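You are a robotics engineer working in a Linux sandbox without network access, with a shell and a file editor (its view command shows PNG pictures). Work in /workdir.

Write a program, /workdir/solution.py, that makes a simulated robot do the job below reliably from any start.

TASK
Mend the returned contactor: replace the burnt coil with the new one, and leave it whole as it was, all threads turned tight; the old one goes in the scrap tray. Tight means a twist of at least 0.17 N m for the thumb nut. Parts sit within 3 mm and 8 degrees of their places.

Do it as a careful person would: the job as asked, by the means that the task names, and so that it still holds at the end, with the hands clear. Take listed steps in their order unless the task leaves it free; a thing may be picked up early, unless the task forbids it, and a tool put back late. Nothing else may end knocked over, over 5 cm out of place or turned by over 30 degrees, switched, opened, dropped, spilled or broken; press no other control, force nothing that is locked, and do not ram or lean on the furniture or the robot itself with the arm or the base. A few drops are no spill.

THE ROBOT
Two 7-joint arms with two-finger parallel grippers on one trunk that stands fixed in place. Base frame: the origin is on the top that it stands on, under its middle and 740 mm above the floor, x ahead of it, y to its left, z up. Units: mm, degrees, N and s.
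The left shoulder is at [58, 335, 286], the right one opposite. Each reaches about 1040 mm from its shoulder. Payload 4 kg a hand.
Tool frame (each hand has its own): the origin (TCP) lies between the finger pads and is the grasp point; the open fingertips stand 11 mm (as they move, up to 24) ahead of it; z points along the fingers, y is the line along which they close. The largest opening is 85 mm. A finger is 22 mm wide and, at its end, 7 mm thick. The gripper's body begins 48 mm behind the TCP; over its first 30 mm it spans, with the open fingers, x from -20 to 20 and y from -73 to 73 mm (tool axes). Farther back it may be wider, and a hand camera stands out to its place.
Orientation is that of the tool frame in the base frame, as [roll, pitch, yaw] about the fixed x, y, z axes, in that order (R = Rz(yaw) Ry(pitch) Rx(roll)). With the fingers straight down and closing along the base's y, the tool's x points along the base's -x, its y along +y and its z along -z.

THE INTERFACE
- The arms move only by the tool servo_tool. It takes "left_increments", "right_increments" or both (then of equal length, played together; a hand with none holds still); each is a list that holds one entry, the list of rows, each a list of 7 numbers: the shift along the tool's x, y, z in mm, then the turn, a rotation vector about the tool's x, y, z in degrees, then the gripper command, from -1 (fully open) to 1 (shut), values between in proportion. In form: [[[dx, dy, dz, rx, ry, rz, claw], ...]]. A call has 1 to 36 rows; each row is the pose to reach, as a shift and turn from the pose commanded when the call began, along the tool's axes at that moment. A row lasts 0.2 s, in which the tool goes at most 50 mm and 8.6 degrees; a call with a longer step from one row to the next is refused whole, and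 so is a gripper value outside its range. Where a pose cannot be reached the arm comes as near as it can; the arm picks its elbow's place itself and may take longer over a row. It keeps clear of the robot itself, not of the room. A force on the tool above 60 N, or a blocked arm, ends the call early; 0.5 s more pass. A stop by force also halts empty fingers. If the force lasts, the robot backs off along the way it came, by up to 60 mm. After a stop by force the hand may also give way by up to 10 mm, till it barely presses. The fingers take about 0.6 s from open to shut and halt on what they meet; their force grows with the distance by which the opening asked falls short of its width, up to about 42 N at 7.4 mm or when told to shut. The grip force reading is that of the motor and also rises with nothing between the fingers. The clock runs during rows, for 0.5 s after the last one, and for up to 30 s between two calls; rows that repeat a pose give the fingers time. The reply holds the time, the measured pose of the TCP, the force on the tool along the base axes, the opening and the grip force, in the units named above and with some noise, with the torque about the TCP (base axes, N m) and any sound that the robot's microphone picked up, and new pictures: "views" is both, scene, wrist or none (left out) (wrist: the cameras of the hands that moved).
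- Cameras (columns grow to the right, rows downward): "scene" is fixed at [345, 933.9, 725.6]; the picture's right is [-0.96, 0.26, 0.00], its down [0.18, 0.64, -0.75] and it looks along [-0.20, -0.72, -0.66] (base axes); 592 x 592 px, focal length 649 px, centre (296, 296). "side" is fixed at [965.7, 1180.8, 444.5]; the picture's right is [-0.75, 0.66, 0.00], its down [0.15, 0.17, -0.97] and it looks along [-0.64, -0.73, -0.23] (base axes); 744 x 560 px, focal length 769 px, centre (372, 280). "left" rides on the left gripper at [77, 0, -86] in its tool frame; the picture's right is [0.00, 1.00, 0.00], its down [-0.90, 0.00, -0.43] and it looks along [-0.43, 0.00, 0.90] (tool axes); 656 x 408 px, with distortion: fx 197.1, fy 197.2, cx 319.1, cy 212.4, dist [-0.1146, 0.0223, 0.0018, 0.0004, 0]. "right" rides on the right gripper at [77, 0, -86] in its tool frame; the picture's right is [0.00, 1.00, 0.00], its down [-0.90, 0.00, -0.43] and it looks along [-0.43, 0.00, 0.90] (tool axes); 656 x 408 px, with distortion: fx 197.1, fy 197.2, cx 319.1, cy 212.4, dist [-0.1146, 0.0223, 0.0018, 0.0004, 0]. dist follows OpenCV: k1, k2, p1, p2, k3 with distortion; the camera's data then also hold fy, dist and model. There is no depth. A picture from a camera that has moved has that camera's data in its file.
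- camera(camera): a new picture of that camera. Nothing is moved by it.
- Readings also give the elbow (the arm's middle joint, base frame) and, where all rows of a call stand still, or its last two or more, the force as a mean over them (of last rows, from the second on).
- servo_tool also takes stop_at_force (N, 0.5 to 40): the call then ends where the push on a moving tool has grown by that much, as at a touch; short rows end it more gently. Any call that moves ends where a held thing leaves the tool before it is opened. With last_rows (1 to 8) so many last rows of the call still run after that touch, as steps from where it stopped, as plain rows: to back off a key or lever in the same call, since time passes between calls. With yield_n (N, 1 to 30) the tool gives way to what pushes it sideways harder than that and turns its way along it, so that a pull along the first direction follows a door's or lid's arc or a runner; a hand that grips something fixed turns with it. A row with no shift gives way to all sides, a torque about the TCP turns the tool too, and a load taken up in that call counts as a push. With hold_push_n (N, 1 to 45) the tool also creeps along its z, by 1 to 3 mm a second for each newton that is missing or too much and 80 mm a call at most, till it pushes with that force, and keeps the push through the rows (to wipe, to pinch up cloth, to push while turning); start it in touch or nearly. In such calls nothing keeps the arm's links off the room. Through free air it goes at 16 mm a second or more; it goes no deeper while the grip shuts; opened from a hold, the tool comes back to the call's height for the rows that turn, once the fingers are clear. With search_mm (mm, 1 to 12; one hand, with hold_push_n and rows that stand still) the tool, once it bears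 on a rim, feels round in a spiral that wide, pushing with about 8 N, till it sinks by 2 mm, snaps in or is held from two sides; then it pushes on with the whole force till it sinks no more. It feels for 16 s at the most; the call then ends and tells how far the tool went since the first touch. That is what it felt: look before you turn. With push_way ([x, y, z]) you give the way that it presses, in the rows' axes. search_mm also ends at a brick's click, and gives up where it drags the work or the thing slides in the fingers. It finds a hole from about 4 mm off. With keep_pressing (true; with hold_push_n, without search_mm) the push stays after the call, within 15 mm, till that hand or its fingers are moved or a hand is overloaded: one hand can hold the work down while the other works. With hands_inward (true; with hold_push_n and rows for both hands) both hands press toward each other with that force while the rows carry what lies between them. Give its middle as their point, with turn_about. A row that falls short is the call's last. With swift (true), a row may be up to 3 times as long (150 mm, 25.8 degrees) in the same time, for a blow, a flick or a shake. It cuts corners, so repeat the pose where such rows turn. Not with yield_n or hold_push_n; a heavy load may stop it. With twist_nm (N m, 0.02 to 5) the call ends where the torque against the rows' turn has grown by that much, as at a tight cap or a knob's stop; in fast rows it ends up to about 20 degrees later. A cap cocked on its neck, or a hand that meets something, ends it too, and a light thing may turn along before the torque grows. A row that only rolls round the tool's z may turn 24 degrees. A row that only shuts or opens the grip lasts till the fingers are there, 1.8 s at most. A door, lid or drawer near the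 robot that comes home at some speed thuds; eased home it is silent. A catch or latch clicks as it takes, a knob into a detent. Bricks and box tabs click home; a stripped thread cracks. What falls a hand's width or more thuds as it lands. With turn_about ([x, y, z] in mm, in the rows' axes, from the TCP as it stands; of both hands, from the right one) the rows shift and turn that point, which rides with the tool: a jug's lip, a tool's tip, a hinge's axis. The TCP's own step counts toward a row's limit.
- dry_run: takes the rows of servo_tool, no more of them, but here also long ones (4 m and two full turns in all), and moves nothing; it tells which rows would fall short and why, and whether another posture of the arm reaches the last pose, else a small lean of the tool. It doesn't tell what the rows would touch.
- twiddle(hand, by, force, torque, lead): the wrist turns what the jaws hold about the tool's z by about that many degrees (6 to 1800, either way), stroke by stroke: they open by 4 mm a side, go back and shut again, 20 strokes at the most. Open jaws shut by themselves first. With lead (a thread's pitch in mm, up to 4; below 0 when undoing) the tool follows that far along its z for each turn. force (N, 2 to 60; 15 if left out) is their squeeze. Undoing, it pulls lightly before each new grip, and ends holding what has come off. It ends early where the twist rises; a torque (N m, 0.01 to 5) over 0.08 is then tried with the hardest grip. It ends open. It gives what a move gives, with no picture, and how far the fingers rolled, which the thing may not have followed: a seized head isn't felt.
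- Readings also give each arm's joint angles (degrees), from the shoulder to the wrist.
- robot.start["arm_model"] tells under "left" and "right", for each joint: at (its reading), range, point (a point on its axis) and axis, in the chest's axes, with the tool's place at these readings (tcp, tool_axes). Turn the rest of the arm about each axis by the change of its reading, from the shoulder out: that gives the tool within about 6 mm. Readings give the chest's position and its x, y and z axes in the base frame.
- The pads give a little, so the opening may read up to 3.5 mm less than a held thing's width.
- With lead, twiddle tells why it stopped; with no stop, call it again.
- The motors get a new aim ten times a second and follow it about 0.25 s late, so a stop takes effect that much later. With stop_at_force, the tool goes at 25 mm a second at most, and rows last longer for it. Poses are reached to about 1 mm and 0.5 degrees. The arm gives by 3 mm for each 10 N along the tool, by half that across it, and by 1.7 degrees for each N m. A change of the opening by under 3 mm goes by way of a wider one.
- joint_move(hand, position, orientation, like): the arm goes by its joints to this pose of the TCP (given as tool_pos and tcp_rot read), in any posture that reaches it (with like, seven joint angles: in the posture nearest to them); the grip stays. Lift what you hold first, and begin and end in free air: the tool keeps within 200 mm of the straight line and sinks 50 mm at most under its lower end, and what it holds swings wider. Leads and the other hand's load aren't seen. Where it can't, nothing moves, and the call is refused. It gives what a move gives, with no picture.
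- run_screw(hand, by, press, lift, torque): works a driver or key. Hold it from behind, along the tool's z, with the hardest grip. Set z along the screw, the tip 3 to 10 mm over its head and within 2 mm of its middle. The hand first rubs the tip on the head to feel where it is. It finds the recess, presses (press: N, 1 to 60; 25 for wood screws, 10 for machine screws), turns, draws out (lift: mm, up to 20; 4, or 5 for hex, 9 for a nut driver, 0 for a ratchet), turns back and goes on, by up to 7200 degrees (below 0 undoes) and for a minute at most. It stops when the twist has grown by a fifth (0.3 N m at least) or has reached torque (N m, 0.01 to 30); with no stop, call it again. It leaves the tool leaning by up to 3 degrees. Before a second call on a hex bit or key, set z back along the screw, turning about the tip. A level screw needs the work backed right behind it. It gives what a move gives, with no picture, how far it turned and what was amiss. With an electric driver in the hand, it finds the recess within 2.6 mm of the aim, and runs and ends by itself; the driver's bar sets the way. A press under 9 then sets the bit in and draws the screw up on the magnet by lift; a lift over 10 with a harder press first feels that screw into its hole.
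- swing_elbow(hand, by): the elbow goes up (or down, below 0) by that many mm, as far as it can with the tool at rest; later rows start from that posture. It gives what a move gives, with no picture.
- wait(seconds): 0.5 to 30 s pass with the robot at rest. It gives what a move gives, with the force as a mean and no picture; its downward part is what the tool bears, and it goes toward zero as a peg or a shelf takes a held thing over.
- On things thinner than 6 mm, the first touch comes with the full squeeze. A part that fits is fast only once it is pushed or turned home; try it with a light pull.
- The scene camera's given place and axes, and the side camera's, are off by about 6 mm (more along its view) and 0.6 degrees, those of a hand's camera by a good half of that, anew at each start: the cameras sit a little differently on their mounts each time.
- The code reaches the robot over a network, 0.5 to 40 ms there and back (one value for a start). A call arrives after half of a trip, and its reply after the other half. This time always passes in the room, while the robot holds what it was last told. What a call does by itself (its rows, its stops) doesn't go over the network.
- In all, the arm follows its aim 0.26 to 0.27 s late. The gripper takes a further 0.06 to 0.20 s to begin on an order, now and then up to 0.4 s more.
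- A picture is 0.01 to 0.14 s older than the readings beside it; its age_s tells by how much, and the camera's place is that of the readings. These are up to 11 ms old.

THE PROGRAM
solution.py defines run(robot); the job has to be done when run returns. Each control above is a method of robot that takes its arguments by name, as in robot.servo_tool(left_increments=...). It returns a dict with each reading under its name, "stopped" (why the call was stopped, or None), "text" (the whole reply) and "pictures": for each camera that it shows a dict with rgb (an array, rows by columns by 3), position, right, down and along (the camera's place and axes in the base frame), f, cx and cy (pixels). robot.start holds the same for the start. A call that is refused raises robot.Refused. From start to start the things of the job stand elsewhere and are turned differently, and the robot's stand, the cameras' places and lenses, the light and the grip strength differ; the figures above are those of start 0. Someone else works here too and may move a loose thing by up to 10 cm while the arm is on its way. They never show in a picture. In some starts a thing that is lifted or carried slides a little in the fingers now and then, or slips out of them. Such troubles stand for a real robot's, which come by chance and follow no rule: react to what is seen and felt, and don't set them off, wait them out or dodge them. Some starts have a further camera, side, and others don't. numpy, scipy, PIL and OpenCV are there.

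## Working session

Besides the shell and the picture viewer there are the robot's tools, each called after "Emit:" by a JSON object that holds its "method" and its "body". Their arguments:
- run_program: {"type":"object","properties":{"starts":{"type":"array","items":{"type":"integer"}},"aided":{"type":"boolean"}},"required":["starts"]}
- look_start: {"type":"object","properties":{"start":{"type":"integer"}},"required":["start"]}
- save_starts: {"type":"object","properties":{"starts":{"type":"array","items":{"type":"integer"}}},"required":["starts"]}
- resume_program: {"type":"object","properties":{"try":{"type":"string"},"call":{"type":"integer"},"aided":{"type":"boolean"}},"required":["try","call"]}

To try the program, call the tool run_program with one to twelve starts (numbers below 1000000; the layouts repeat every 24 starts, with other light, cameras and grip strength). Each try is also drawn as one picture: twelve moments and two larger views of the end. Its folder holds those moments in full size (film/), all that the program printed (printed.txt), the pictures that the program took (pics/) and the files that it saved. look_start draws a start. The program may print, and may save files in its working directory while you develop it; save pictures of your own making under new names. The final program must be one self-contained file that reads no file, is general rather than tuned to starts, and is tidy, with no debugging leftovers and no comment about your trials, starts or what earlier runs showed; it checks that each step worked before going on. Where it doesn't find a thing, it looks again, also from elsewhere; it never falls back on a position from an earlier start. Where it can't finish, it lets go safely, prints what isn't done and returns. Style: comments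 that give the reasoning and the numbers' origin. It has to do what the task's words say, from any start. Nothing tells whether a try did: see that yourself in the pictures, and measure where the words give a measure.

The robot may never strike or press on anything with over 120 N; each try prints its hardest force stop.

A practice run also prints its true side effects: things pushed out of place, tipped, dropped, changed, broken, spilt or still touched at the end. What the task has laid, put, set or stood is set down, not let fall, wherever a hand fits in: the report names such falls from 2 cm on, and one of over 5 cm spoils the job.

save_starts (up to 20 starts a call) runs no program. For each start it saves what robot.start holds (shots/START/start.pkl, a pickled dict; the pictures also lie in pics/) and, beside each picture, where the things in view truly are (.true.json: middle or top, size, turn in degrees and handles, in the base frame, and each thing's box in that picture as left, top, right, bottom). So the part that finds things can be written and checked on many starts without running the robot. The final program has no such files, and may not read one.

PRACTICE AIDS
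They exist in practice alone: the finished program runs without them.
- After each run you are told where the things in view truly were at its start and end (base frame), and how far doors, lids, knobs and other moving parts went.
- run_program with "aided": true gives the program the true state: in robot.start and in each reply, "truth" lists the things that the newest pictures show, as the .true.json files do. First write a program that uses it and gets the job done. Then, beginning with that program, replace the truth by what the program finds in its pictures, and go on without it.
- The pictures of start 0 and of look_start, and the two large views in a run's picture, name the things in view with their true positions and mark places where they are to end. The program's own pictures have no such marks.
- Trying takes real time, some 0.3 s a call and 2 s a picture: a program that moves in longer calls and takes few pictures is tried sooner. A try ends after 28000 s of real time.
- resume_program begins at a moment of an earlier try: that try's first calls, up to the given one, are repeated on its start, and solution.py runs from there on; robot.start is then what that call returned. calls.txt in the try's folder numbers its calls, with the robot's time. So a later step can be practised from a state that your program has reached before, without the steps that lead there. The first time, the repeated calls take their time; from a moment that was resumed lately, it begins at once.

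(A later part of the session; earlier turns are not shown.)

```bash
        """The next move: to the goal if one grasp will do, else to a better place or attitude."""
        cell, goals = self.cell, self.goals(part, where)
        step = self.direct(part, part.pose, where, goals, [held] if held else None)
        if step:
            return Step(*step, True)

        def moves(pose, grasps, fewer_than):
            """Moves onto the bench, in the order of the flips that are still needed afterwards."""
            attitudes = [R for R in resting_attitudes(part.shape) if part.shape is not NUT] or part.attitudes
            for flips in sorted({flips_needed(R) for R in attitudes if flips_needed(R) < fewer_than}):
                stops = self.bench_goals(part, [R for R in attitudes if flips_needed(R) == flips], 16)
                for move in itertools.islice(self.steps(part, grasps, *stops), 60 if flips == 0 else 8):
                    yield flips, move

        fitting = part.fitted is not None
        grasps = [held] if held else self.grasps(part, part.pose, fitting, [cell.worker] if fitting else cell.arms)
        now, fallback = flips_needed(part.pose[:3, :3]), None
        for flips, (grasp, pose) in moves(part.pose, grasps, now + 0.7):
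            if where == 'aside' or self.direct(part, pose, where, goals):
                return Step(grasp, pose, False)
            if flips and next(moves(pose, self.grasps(part, pose, False, cell.arms), flips), None):
                return Step(grasp, pose, False)
            fallback = fallback or Step(grasp, pose, False)
        if fallback is None:
            raise Mishap(f'the {part.name} lies where the fingers cannot take it')
        return fallback


# ---------------------------------------------------------------------------
# The job.
# ---------------------------------------------------------------------------

THREAD = 6.2     # turns between a tight nut and a free one; the pitch is 1 mm
TIGHT = 0.28     # N m: clear of the 0.17 asked by four times the torque reading's noise


class Job:
    def __init__(self, robot):
        self.cell = Cell(robot)
        self.planner = Planner(self.cell)
        self.grasp = None

    def persist(self, action, *arguments, tries=4):
        """Repeats an action till it ends without a mishap."""
        for _ in range(tries):
            try:
                return action(*arguments)
            except Mishap as mishap:
                trouble = mishap
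                print(f'Trying again: {mishap}.')
                self.withdraw()
        raise Stuck(str(trouble))

    def withdraw(self):
        """Lets things come to rest, and takes empty hands straight back out of wherever they are."""
        self.cell.call('wait', seconds=1.5)
        for arm in self.cell.arms:
            with contextlib.suppress(Mishap):
                arm.aim = arm.pose
                if not arm.held and arm.opening < arm.reading('grip_width') - 1:
                    arm.set_fingers(arm.reading('grip_width') + 12)
                for _ in range(4):
                    if arm.held or arm.clearance(arm.aim[None], arm.opening, self.cell.things_but())[0] > 25:
                        break
                    if arm.aim[2, 3] < 200:
                        arm.slide(backed(arm.aim, 30), 10)

    # -- picking and placing ------------------------------------------------------

    def measure(self, part, arm):
        """Checks from the hand that a part is still where it was. Returns how far it was off."""
        view, before = arm.look(), part.centre
        if part.fitted is None:
            return self.cell.confirm(part, [view])
        self.cell.track_contactor([view])
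        self.cell.confirm(part, [view])
        return norm(part.centre - before)

    def close_in(self, part, grasp):
        """Brings the open fingers round a part, looking before and after in case it has been moved."""
        arm = grasp.arm
        if abs(arm.opening - grasp.opening) > 1:
            arm.set_fingers(grasp.opening)
        above = max(APPROACH, 145 - part.pose[2, 3] - part.grip[2] if part.fitted is not None else 0)
        self.cell.make_way(arm, [part.pose @ grasp.pose])
        arm.travel(backed(part.pose @ grasp.pose, above))
        self.measure(part, arm)
        tool = part.pose @ grasp.pose
        arm.settle(backed(tool, above), 0.8)
        if arm.slide(tool, 5, force=5) and norm(arm.pose[:3, 3] - tool[:3, 3]) > 3:
            part.sure = False
            raise Mishap(f'the fingers met something beside the {part.name}')
        if self.measure(part, arm) > 3:
            raise Mishap(f'the {part.name} has shifted')
        arm.settle(part.pose @ grasp.pose, 0.4)

    def take(self, part, grasp):
        """Shuts the fingers on the part, which that centres between them."""
        arm = grasp.arm
        # The pads give, so the opening may read up to 3.5 mm under the part's width.
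        if not -6 < arm.set_fingers(grasp.width - SQUEEZE) - grasp.width < 2.5:
            arm.set_fingers(grasp.opening)
            part.sure = False
            raise Mishap(f'the fingers did not close on the {part.name}')
        arm.held, arm.hold, self.grasp = part, inv(grasp.pose), grasp

    def pick(self, part, grasp):
        arm = grasp.arm
        self.close_in(part, grasp)
        self.take(part, grasp)
        self.lift(arm)

    def lift(self, arm):
        """Straight up: out of the housing and over its studs, or off the bench."""
        part, cell = arm.held, self.cell
        low = apply(part.pose, part.shape.hull)[:, 2].min()
        inside = HOUSING.distance(apply(inv(cell.housing.pose), part.centre * (1, 1, 0) + 15 * Z)) < 15
        goal = shifted(arm.aim, (max(130 - low, 10) if inside else 35) * Z)
        part.fitted = None
        if inside:
            arm.slide(shifted(arm.aim, min(part.entry + 3, goal[2, 3] - arm.aim[2, 3]) * Z), 3)
        arm.slide(goal, 10)

    def check_hold(self, arm, view):
        """Measures how the part sits in the fingers, as it may have slid."""
        part = arm.held
        view = copy.copy(view)
        view.near = [thing for thing in view.near if thing.name != 'held']
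        others, tool, results = self.cell.things_but(), arm.pose, []
        for slide in ((0, 0, 0), (0, 0, 6), (5, 0, 0), (-5, 0, 0)):
            part.pose = tool @ shifted(arm.hold, slide)
            fit(part, [view], others, PINCHED, (8, 5, 3, 2, 2), tool[:3, :3])
            results.append((self.cell.quality(part, [view], others), part.pose))
            if results[0][0] > SEEN + 0.2:
                break
        score, part.pose = max(results, key=lambda result: result[0])
        if score > 0.8 * SEEN:
            arm.hold = inv(tool) @ part.pose

    def release(self, arm):
        part, arm.held = arm.held, None
        arm.set_fingers(self.grasp.opening)
        return part

    def set_down(self, part, step, in_tray):
        cell, arm = self.cell, step.grasp.arm
        goal, tray = step.goal, cell.tray.pose
        cell.make_way(arm, [goal @ inv(arm.hold)])
        arm.travel(shifted(goal @ inv(arm.hold), (45 if in_tray else 25) * Z))
        view = arm.look()
        self.check_hold(arm, view)
        if in_tray:
            cell.confirm(cell.tray, [view])
            goal = cell.tray.pose @ inv(tray) @ goal
        tool = goal @ inv(arm.hold)
        if arm.posture(tool[None])[3][0] < -3 or norm(rotvec(tool[:3, :3] @ arm.aim[:3, :3].T)) > 20:
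            tool = self.planner.resting(part, part.pose[:3, :3], apply(goal, part.shape.centre) * (1, 1, 0) + 4 * in_tray * Z) @ inv(arm.hold)
        arm.slide(shifted(tool, (arm.aim[2, 3] - tool[2, 3]) * Z), 5)
        touched = arm.slide(shifted(tool, 5 * Z), 5, force=4) or arm.slide(shifted(tool, -6 * Z), 1, force=3)
        if not touched or arm.pose[2, 3] - tool[2, 3] > 6:
            arm.slide(shifted(arm.aim, 35 * Z), 10)
            self.planner.bad_spots.append(goal[:3, 3])
            cell.tray.sure &= not in_tray
            raise Mishap(f'the place for the {part.name} is not clear')
        self.release(arm)
        flat = min(resting_attitudes(part.shape), key=lambda R: angle_between(R[2], part.pose[2, :3]))[2]
        R = swing(part.pose[:3, :3] @ flat, Z) @ part.pose[:3, :3]
        part.pose = self.planner.resting(part, R, part.centre * (1, 1, 0) + 4 * in_tray * Z)
        arm.slide(backed(arm.aim, APPROACH), 15)
        with contextlib.suppress(Mishap):
            cell.confirm(part, [arm.look()])

    def insert(self, part, step):
        """Lowers the held part into its place, feeling round if it catches."""
        cell, arm = self.cell, step.grasp.arm
        turn = frame(R=(inv(cell.housing.pose) @ step.goal)[:3, :3])

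        def tool_at(rise, x=0.0, y=0.0):
            return cell.housing.pose @ frame((x, y, rise)) @ part.seat @ turn @ inv(arm.hold)

        # A part is tight on the stud only after turning; till then it rests on the thread's start.
        home, clear = THREAD * (part.shape is NUT), 132 - part.seat[2, 3]
        cell.make_way(arm, [tool_at(0)])
        views = []
        # From straight above, the held part hides much of the housing.
        for tool in (tool_at(clear + 5) @ frame(-50 * X), tool_at(clear)):
            if not views and arm.route(tool) is None:
                continue
            arm.travel(tool)
            views.append(arm.look())
        self.check_hold(arm, views[-1])
        cell.track_contactor(views)
        arm.slide(tool_at(clear), 5)
        rise = part.entry + 3
        try:
            if arm.slide(tool_at(rise), 5, force=5):
                raise Mishap(f'the {part.name} met something above its place')
            views.append(arm.look())
            self.check_hold(arm, views[-1])
            before = cell.housing.pose
            cell.track_contactor(views[-1:])
            if norm(cell.housing.pose[:3, 3] - before[:3, 3]) < 2:
                cell.track_contactor(views)
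            offsets = [(0, 0, 0)] + [r * rot(a * Z) @ X for r in (0.7, 1.4) for a in (0, 180, 90, 270, 45, 225, 135, 315)]
            for x, y, _ in offsets:
                arm.settle(tool_at(rise, x, y), 0.2)
                touched = arm.slide(tool_at(home - 4, x, y), 1.2, force=4)
                height = (inv(cell.housing.pose) @ part.pose)[2, 3] - part.seat[2, 3]
                if height < home + 2.5:
                    break
                rise = height + 2
            else:
                raise Mishap(f'the {part.name} does not go in')
        except Mishap:
            if arm.held:
                arm.slide(shifted(arm.aim, (clear + part.seat[2, 3] - part.pose[2, 3]) * Z), 5)
            raise
        self.release(arm)
        part.fitted = shifted(part.seat @ turn, home * Z)
        cell.place_housing(cell.housing.pose)
        arm.slide(shifted(arm.aim, (165 - arm.aim[2, 3]) * Z), 12)
        self.check_seat(part, arm, home)

    def check_seat(self, part, arm, rise=0.0):
        cell, view = self.cell, arm.look()
        cell.track_contactor([view])
        seat, others = part.pose, cell.things_but(part)
        fit(part, [view], others, (2, 2, 2, 3, 3, 3))
        off, score = inv(seat) @ part.pose, cell.quality(part, [view], others)
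        part.pose = seat
        if score < SEEN or norm(off[:3, 3]) > 3 or tilt_of(off) > 6:
            part.sure = False
            raise Mishap(f'the {part.name} does not sit right')

    def move(self, part, where):
        """Takes a part 'aside', into the 'tray' or to its 'seat', by as many steps as that needs."""
        cell = self.cell
        for _ in range(8):
            arm = next((arm for arm in cell.arms if arm.held), None)
            if where == 'tray' and not cell.tray.sure:
                self.find(cell.tray)
            if not arm and not part.sure:
                cell.locate(part)
            if where == 'aside' and not arm and JIG.distance(apply(inv(cell.jig.pose), part.centre)) > 15 \
                    and part.centre[2] < 55:
                return
            step = self.planner.plan(part, where, self.grasp._replace(pose=inv(arm.hold)) if arm else None)
            if not arm:
                self.pick(part, step.grasp)
            if step.last and where == 'seat':
                return self.insert(part, step)
            self.set_down(part, step, step.last and where == 'tray')
            if step.last and where == 'tray':
                if not part.sure:
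                    cell.locate(part)
                if (np.abs(apply(inv(cell.tray.pose), part.centre)) < (68, 53, 32)).all():
                    return
        raise Mishap(f'the {part.name} could not be brought to its place')

    def find(self, item):
        cell = self.cell
        if item.pose is None or not cell.examine(item, item.centre, cell.things_but(item)):
            cell.search(item)

    # -- the thumb nuts -------------------------------------------------------------

    def nut_grasp(self, nut, undoing):
        """The grasp at the start of the longest stroke that the arm has room for, and its angle."""
        arm, headings = self.cell.worker, np.arange(0, 360, 6)
        grasps = np.array([frame(nut.grip, down(heading)) for heading in headings])
        tools = nut.pose @ grasps
        _, _, roll, room = arm.posture(tools)
        free = (room > 8) & (arm.clearance(tools, 45, self.planner.obstacles(nut, True)) > 12)
        runs = [list(run) for ok, run in itertools.groupby(np.argsort(roll), lambda i: free[i]) if ok]
        run = max(runs, key=len, default=[])
        if len(run) < 6:
            raise Stuck('there is no room to turn a thumb nut')
        while len(run) > 37:    # 216 degrees, there and back, fit into one call
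            run.pop(0 if abs(roll[run[0]]) > abs(roll[run[-1]]) else -1)
        width = width_across(NUT, Y)
        return Grasp(arm, grasps[run[0 if undoing else -1]], width, width + 20, 0), 6.0 * (len(run) - 1)

    def stroke(self, nut, arm, angle, stride=24, **options):
        """Grips the nut, turns it by the angle (clockwise above zero), lets go and turns back."""
        shut, wide = width_across(NUT, Y) - 6, width_across(NUT, Y) + 10
        turns = np.linspace(0, angle, int(np.ceil(abs(angle) / stride)) + 1)
        raised = nut.fitted[2, 3] - nut.seat[2, 3]
        sink = raised - np.clip(raised - turns / 360, 0, THREAD)
        rows = [[0, 0, z, 0, 0, turn, shut] for z, turn in zip(sink, turns)]
        rows.append(rows[-1])
        back = np.linspace(angle, 0, int(np.ceil(abs(angle) / 24)) + 1)
        rows += [[0, 0, sink[-1], 0, 0, turn, wide] for turn in back]
        stopped = arm.send(rows, **options)
        if not stopped:
            nut.fitted = shifted(nut.fitted, -sink[-1] * Z)
            nut.pose = self.cell.housing.pose @ nut.fitted
        return stopped

    def unscrew(self, nut):
        cell = self.cell
        if not nut.sure:
            cell.locate(nut)
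        if nut.fitted is None:
            return
        grasp, angle = self.nut_grasp(nut, undoing=True)
        arm = grasp.arm
        self.close_in(nut, grasp)
        left = 360 * (THREAD - (nut.fitted[2, 3] - nut.seat[2, 3]) + 0.5)
        for _ in range(8):
            while left > 1:
                if self.stroke(nut, arm, -min(angle, left)):
                    raise Mishap('the hand was stopped while undoing a thumb nut')
                left -= min(angle, left)
            # A light pull tells whether it is off its thread; a harder one would lift the housing.
            tool = arm.aim
            self.take(nut, grasp)
            if not arm.slide(shifted(tool, 5 * Z), 0.5, force=3):
                return self.lift(arm)
            arm.settle(tool, 0.5)
            self.release(arm)
            left = 360
        raise Stuck('a thumb nut does not come off')

    def tighten(self, nut):
        cell = self.cell
        if not nut.sure:
            cell.locate(nut)
        if nut.fitted is None:
            self.move(nut, 'seat')
        grasp, angle = self.nut_grasp(nut, undoing=False)
        arm = grasp.arm
        self.close_in(nut, grasp)
        rest, turned_by = arm.reading('ft_torque')[2], 0
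        while turned_by < 360 * (THREAD + 4):
            # The stop acts 0.25 s late, so the last turn is taken slowly.
            fast = nut.fitted[2, 3] - nut.seat[2, 3] > 0.6 + angle / 360
            stroke = angle - 30 if not fast else angle
            stroke = min(stroke, 168) if not fast else stroke
            start = arm.aim
            turned_by += stroke
            if not self.stroke(nut, arm, stroke, 24 if fast else 7, twist_nm=0.2 if fast else 0.12):
                continue
            if self.draw_up(arm, start, angle, rest):
                break
            arm.set_fingers(grasp.opening)
            self.roll_to(arm, start)
        else:
            raise Mishap('a thumb nut does not get tight')
        arm.set_fingers(grasp.opening)
        arm.slide(shifted(arm.aim, 40 * Z), 12)
        nut.fitted = frame(nut.seat[:3, 3], nut.fitted[:3, :3])
        self.check_seat(nut, arm)

    def draw_up(self, arm, start, angle, rest):
        """Turns on in small steps with the hardest grip. Says whether the twist reached TIGHT."""
        arm.set_fingers(0)
        left = angle - (rotvec(start[:3, :3].T @ arm.aim[:3, :3])[2] + 30) % 360 + 30
        for _ in range(int(min(left, 45) / 3)):
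            twist = abs(arm.reading('ft_torque')[2] - rest)
            if twist > TIGHT:
                self.cell.call('wait', seconds=0.5)
                if abs(arm.reading('ft_torque')[2] - rest) > TIGHT - 0.04:
                    return True
            arm.send([[0, 0, 0, 0, 0, 3, 0]])
        return False

    @staticmethod
    def roll_to(arm, tool):
        """Turns back to the start of a stroke, the way it came."""
        turn = (rotvec(tool[:3, :3].T @ arm.aim[:3, :3])[2] + 30) % 360 - 30
        arm.send([[0, 0, 0, 0, 0, -t, arm.opening] for t in np.linspace(0, turn, 12)])
        arm.settle(tool, 0.4)

    # -- all of it --------------------------------------------------------------------

    def tasks(self):
        cell = self.cell
        tasks = [('find the contactor', cell.survey), ('find the new coil', self.find, cell.new_coil)]
        for nut in cell.nuts:
            tasks += [('undo a thumb nut', self.unscrew, nut), ('lay the nut aside', self.move, nut, 'aside')]
        tasks += [('lift off the head', self.move, cell.head, 'aside'),
                  ('lift out the armature', self.move, cell.armature, 'aside'),
                  ('put the burnt coil in the scrap tray', self.move, cell.burnt_coil, 'tray')]
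        tasks += [(f'fit the {part.name}', self.move, part, 'seat') for part in (cell.new_coil, cell.armature, cell.head)]
        return tasks + [('put on and tighten a thumb nut', self.tighten, nut) for nut in cell.nuts]

    def let_go(self):
        """Sets down whatever is still held, and raises the hands."""
        cell = self.cell
        for arm in cell.arms:
            with contextlib.suppress(Mishap, Stuck):
                if arm.held:
                    self.set_down(arm.held, self.planner.plan(arm.held, 'aside', self.grasp._replace(pose=inv(arm.hold))), False)
            with contextlib.suppress(Mishap):
                if arm.held:
                    arm.slide(shifted(arm.aim, -arm.aim[2, 3] * Z), 3, force=3)
                    self.release(arm)
        self.withdraw()
        for arm in cell.arms:
            with contextlib.suppress(Mishap):
                if arm.aim[2, 3] < 220:
                    arm.travel(shifted(arm.aim, (240 - arm.aim[2, 3]) * Z))


def run(robot):
    job = Job(robot)
    tasks = job.tasks()
    try:
        while tasks:
            job.persist(*tasks[0][1:], tries=8)
            tasks.pop(0)
        print('The contactor is mended.')
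    except (Stuck, robot.Refused) as reason:
        print(f'Stopped: {reason}. Not done: ' + '; '.join(task[0] for task in tasks) + '.')
    job.let_go()
E
python3 - <<'E'
s=open('/workdir/src/a_head.py').read()
s=s.replace("import copy\nimport itertools\n","import contextlib\nimport copy\nimport itertools\nfrom collections import namedtuple\n")
open('/workdir/src/a_head.py','w').write(s)
s=open('/workdir/src/d_arm.py').read()
s=s.replace("""    def clearance(self, tools, opening, things, load=None):""","""    def clearance(self, tools, opening, things, load=None, bench=True):""")
s=s.replace("""        return np.min([(points[..., 2] - radii).min(1), gaps(points, radii, [*fixed, self.column]),
                       gaps(*self.link_spheres(tools), fixed)], axis=0)""","""        gap = np.minimum(gaps(points, radii, [*fixed, self.column]), gaps(*self.link_spheres(tools), fixed))
        return np.minimum(gap, (points[..., 2] - radii).min(1)) if bench else gap""")
open('/workdir/src/d_arm.py','w').write(s)
E
```

```text
(no output)
```

```bash
cd /workdir; ls; wc -l src/*; cat src/a_head.py src/b_models.py
```

```text
__pycache__
ana.py
devlib.py
explore_full.py
mm.py
montage.py
pics
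runs
shots
solution.py
src
start0
sv.py
t1.py
t2.py
t3.py
t4.py
t_overlay.py
vt.py
   81 src/a_head.py
  187 src/b_models.py
  292 src/c_vision.py
  295 src/d_arm.py
  386 src/e_cell.py
  580 src/f_job.py
 1821 total
import contextlib
import copy
import itertools
from collections import namedtuple

import cv2
import numpy as np
from scipy.spatial import ConvexHull
from scipy.spatial.transform import Rotation

# ---------------------------------------------------------------------------
# Geometry. Millimetres and degrees throughout; a pose is a 4x4 matrix.
# ---------------------------------------------------------------------------

X, Y, Z = np.eye(3)


def norm(v):
    return np.linalg.norm(v, axis=-1)


def unit(v):
    v = np.asarray(v, float)
    return v / (norm(v)[..., None] + 1e-12)


def wrap(angle):
    return (angle + 180.0) % 360.0 - 180.0


def angle_between(a, b):
    return np.degrees(np.arccos(np.clip(np.sum(unit(a) * unit(b), axis=-1), -1, 1)))


def bearing(v):
    return np.degrees(np.arctan2(v[..., 1], v[..., 0]))


def rot(vector):
    return cv2.Rodrigues(np.radians(np.asarray(vector, float)))[0]


def rotvec(R):
    return Rotation.from_matrix(R).as_rotvec(degrees=True)


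def swing(a, b):
    """The shortest rotation that takes the direction a to b."""
    axis = np.cross(a, b)
    if norm(axis) < 1e-9:
        axis = np.cross(a, X if abs(a[0]) < 0.9 else Y)
    return rot(unit(axis) * angle_between(a, b))


def frame(place=(0, 0, 0), R=None):
    T = np.eye(4)
    T[:3, 3] = place
    if R is not None:
        T[:3, :3] = R
    return T


def inv(T):
    return frame(-T[:3, :3].T @ T[:3, 3], T[:3, :3].T)


def apply(T, points):
    return np.asarray(points, float) @ T[:3, :3].T + T[:3, 3]


def shifted(T, shift):
    return frame(shift) @ T


def turned(T, vector, about):
    R = rot(vector)
    return frame(about - R @ about, R) @ T


def tilt_of(T):
    return angle_between(T[:3, 2], Z)


# ---------------------------------------------------------------------------
# What the things look like: boxes and discs of a few materials.
# ---------------------------------------------------------------------------

# Mean and spread of each material's colour, measured against the bench top:
# log brightness, red minus green, yellow minus blue (see View.colour).
COLOURS = {
    'bench': ((0.02, 0.00, 0.00), (0.17, 0.015, 0.022)),
    'shade': ((-0.45, 0.00, 0.00), (0.30, 0.020, 0.030)),
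    'grey': ((-0.08, 0.00, 0.00), (0.28, 0.015, 0.022)),
    'white': ((0.05, 0.01, 0.00), (0.25, 0.020, 0.028)),
    'metal': ((-0.25, 0.00, 0.00), (0.35, 0.018, 0.025)),
    'print': ((-0.45, 0.00, 0.00), (0.40, 0.030, 0.040)),
    'steel': ((-0.70, -0.02, -0.06), (0.40, 0.022, 0.032)),
    'slate': ((-0.45, -0.03, -0.08), (0.30, 0.018, 0.030)),
    'black': ((-1.35, 0.00, 0.00), (0.40, 0.035, 0.045)),
    'soot': ((-1.40, 0.08, 0.07), (0.35, 0.060, 0.060)),
    'hole': ((-1.10, 0.15, 0.20), (0.50, 0.200, 0.250)),
    'brass': ((-0.20, 0.18, 0.50), (0.40, 0.050, 0.120)),
    'yellow': ((-0.25, 0.12, 0.52), (0.30, 0.050, 0.160)),
    'copper': ((-0.70, 0.45, 0.42), (0.35, 0.150, 0.130)),
    'brown': ((-0.80, 0.27, 0.22), (0.35, 0.090, 0.080)),
    'red': ((-0.70, 0.80, 0.42), (0.42, 0.230, 0.130)),
    'blue': ((-0.50, -0.27, -0.56), (0.22, 0.070, 0.110)),
}
MATERIALS = list(COLOURS)
MEAN, SPREAD = (np.array([COLOURS[m][k] for m in MATERIALS], np.float32) for k in (0, 1))
CORNERS = np.array(list(itertools.product((-1, 1), repeat=3)), float)


def box(material, x, y, z, mirror=''):
    """Ranges are (from, to), or a full width about zero. Mirrored copies by axis name."""
    lo, hi = np.array([(-r / 2, r / 2) if np.isscalar(r) else r for r in (x, y, z)], float).T
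    signs = itertools.product(*[(1, -1) if axis in mirror else (1,) for axis in 'xyz'])
    return [(material, False, (lo + hi) / 2 * s, (hi - lo) / 2) for s in signs]


def disc(material, x, y, diameter, z, mirror=''):
    r = diameter / 2
    return [(material, True, mid, half)
            for _, _, mid, half in box(material, (x - r, x + r), (y - r, y + r), z, mirror)]


class Shape:
    def __init__(self, *groups):
        self.solids = [solid for group in groups for solid in group]
        self.material = np.array([MATERIALS.index(s[0]) for s in self.solids])
        self.round, self.mid, self.half = (np.array([s[k] for s in self.solids]) for k in (1, 2, 3))
        turn = np.radians(np.arange(0, 360, 15))
        rims = np.vstack([np.c_[np.cos(turn), np.sin(turn), np.full(len(turn), z)] for z in (-1, 1)])
        points = np.vstack([mid + half * (rims if is_round else CORNERS)
                            for _, is_round, mid, half in self.solids])
        self.hull = points[ConvexHull(points).vertices]
        self.centre = (points.min(0) + points.max(0)) / 2
        self.size = np.ptp(points, axis=0)
        self.radius = norm(points - self.centre).max()

    def at(self, place):
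        """The solids, moved, to build a larger shape from."""
        return [(m, is_round, mid + place, half) for m, is_round, mid, half in self.solids]

    def cast(self, eye, rays):
        """For each ray: the distance to the surface, the solid, and the axis of the face met."""
        o = (np.asarray(eye).reshape(1, -1, 3) - self.mid[:, None]).astype(np.float32)
        d = np.where(np.abs(rays) < 1e-7, 1e-7, rays).astype(np.float32)
        half = self.half.astype(np.float32)
        near, far = [], []
        for k in range(3):
            middle, width = -o[..., k] / d[:, k], half[:, k, None] / np.abs(d[:, k])
            near.append(middle - width)
            far.append(middle + width)
        for i in np.flatnonzero(self.round):
            a = d[:, 0] ** 2 + d[:, 1] ** 2
            middle = -(o[i, :, 0] * d[:, 0] + o[i, :, 1] * d[:, 1]) / a
            miss = (o[i, :, 0] * d[:, 1] - o[i, :, 1] * d[:, 0]) ** 2 / a
            chord = (half[i, 0] ** 2 - miss) / a
            width = np.sign(chord) * np.sqrt(np.abs(chord))
            near[0][i] = near[1][i] = middle - width
            far[0][i] = far[1][i] = middle + width
        enter = np.maximum(np.maximum(near[0], near[1]), near[2])
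        leave = np.minimum(np.minimum(far[0], far[1]), far[2])
        enter[(enter > leave) | (enter < 0)] = np.inf
        solid, ray = enter.argmin(0), np.arange(len(d))
        return enter[solid, ray], solid, np.argmax([n[solid, ray] for n in near], axis=0)

    def outline(self, eye, spacing):
        """Points on all edges, with their directions and solids. Some will be hidden."""
        parts = []

        def line(i, mid, half):
            n = int(2 * norm(half) / spacing + 0.3)
            t = (2 * np.arange(n) + 1)[:, None] / max(n, 1) - 1
            parts.append(np.c_[mid + 0.9 * t * half, np.tile(unit(half), (n, 1)), np.full(n, i)])

        for i, (_, is_round, mid, half) in enumerate(self.solids):
            facing = np.where(eye > mid, 1.0, -1.0)
            # A printed patch has no thickness to speak of: only its near face counts.
            ends = [(facing[k],) if half[k] < 0.3 else (-1, 1) for k in range(3)]
            if is_round:
                turn = np.linspace(0, 2 * np.pi, max(6, int(2 * np.pi * half[0] / spacing)), endpoint=False)
                out = np.c_[np.cos(turn), np.sin(turn), 0 * turn]
                for end in ends[2]:
                    parts.append(np.c_[mid + (out + end * Z) * half, np.cross(Z, out), np.full(len(out), i)])
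                toward = (eye - mid) * (1, 1, 0)
                aside = np.degrees(np.arccos(min(1.0, half[0] / (norm(toward) + 1e-9))))
                for side in (-1, 1):
                    line(i, mid + half[0] * rot(side * aside * Z) @ unit(toward), half * Z)
            else:
                for k in range(3):
                    for corner in itertools.product(*[(0,) if j == k else ends[j] for j in range(3)]):
                        line(i, mid + half * corner, half * np.eye(3)[k])
        table = np.vstack(parts)
        return table[:, :3], table[:, 3:6], table[:, 6].astype(int)

    def distance(self, points):
        """From points in the shape's frame to its surface; below zero inside."""
        d = np.abs(points[..., None, :] - self.mid)
        gap = d - self.half
        gap[..., self.round, 0] = norm(d[..., self.round, :2]) - self.half[self.round, 0]
        gap[..., self.round, 1] = -np.inf
        return (norm(np.maximum(gap, 0)) + np.minimum(gap.max(-1), 0)).min(-1)


def coil(flange, winding, terminal, *label):
    return Shape(box(flange, 36, 42, (0, 3)), box(winding, 34, 40, (3, 28)), box(flange, 36, 42, (28, 31)),
                 box('hole', 15.2, 15.2, (-0.05, 31.05)), box(terminal, 27, (-24, -20), (20, 30)), *label)


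# Measured in close pictures. Each part's origin is the middle of its underside, x runs along
# the contactor, and -y is its front, where the jig's label asks for the coil's terminals.
JIG = Shape(box('slate', 160, 110, (0, 10)), box('yellow', 84, (-53, -42), (10, 10.4)),
            box('metal', 88, (29, 37.5), (10, 17), 'y'), box('metal', (44.7, 53.5), 56, (10, 17), 'x'))
HOUSING = Shape(box('black', 88, 56, (10, 15)), box('black', (27, 44), 56, (15, 56), 'x'),
                box('black', (27, 40.4), 49, (56, 63), 'x'), disc('metal', 34, 0, 6, (63, 114), 'x'),
                box('yellow', 42, (-27.5, -23), (15, 20)), box('steel', 51.4, 14, (15, 25)),
                box('steel', 13, 14, (25, 45)), box('steel', (19.5, 25.7), 14, (25, 45), 'x'))
NEW_COIL = coil('white', 'copper', 'yellow', box('grey', 27, (-20.2, -20), (5, 20)))
BURNT_COIL = coil('brown', 'soot', 'brown')
ARMATURE = Shape(box('steel', 51.4, 14, (19.5, 27)), box('steel', (19.5, 25.7), 14, (0, 19.5), 'x'),
                 box('steel', 13, 14, (0, 19.5)), disc('print', 0, 0, 24, (6.5, 19.5)),
                 box('red', 17, 45.6, (27, 32)), box('red', 10.2, 39.6, (32, 42.2)))
HEAD = Shape(box('grey', 88, 56, (38, 46)), box('grey', 88, (25, 28), (0, 38), 'y'),
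             box('grey', (41, 44), 50, (0, 38), 'x'), box('shade', 82, 50, (1, 38)),
             box('red', 10, 18, (46, 46.2)), disc('hole', 34, 0, 7.5, (46, 46.05), 'x'),
             box('brass', (15, 29), (27.9, 28.05), (20.5, 34), 'xy'), box('brass', 14, (27.9, 28.05), (20.5, 34), 'y'),
             box('hole', (17.7, 26.3), (28, 28.1), (22, 30), 'xy'), box('hole', 8.6, (28, 28.1), (22, 30), 'y'),
             box('print', 46, (27.9, 28.05), (3, 15), 'y'))
NUT = Shape(disc('brass', 0, 0, 14, (0, 6)), disc('brass', 0, 0, 24.7, (6, 17)),
            disc('hole', 0, 0, 6.4, (-0.05, 17.05)))
TRAY = Shape(box('red', 150, 120, (0, 4)), box('red', 150, (56, 60), (4, 30), 'y'),
             box('red', (71, 75), 112, (4, 30), 'x'))
BOARD = Shape(box('blue', 120, 130, (0, 8)))
# The leaflet leans back on a stand. Its frame lies in the sheet; the patches are its drawings.
LEAFLET = Shape(box('white', 420, (0, 297), (-3, 0)), box('grey', (56, 189), (24, 108), (0, 0.1)),
                disc('brass', 73, 66, 37, (0, 0.2)), disc('brass', 171, 66, 37, (0, 0.2)),
                box('red', (114.5, 129.5), (52, 80), (0, 0.2)), box('black', (-72, 17), (20, 62), (0, 0.1)),
                disc('brass', -54, 119, 21, (0, 0.2)), disc('brass', -6, 101, 21, (0, 0.2)),
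                disc('brass', -120, 127, 23, (0, 0.2)), box('black', (-194, -120), (155, 195), (0, 0.1)))
LEAFLET_PANEL = Shape(LEAFLET.solids[1:5])
LEAFLET_LEAN = rot(62 * X)
# The pads of the open gripper, in the tool frame.
PADS = Shape(box('print', 22, (42.6, 49.6), (-26.5, 11), 'y'), box('black', 20, (49.6, 57), (-33, 5), 'y'))


def fingertip(opening):
    """How far the fingertips stand ahead of the TCP: they swing on links 57 mm long."""
    return min(24.0, np.sqrt(57.15 ** 2 - (opening / 2 - 5.1) ** 2) - 32.2)


def finger_shape(opening):
    """The gripper as its own camera sees it, a little too large, to tell what it hides."""
    inner, tip = opening / 2, fingertip(opening)
    return Shape(box('black', 25, (inner - 1, inner + 9), (tip - 45, tip + 1.5), 'y'),
                 box('black', 24, (inner + 9, inner + 18), (tip - 45, tip - 4), 'y'),
                 box('black', 42, (0.6 * inner - 2, inner + 40), (-70, tip - 38), 'y'),
                 box('black', 50, 170, (-110, -46)))


class Thing:
    def __init__(self, name, shape, pose=None):
        self.name, self.shape, self.pose = name, shape, pose

    @property
    def centre(self):
        return apply(self.pose, self.shape.centre)
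```

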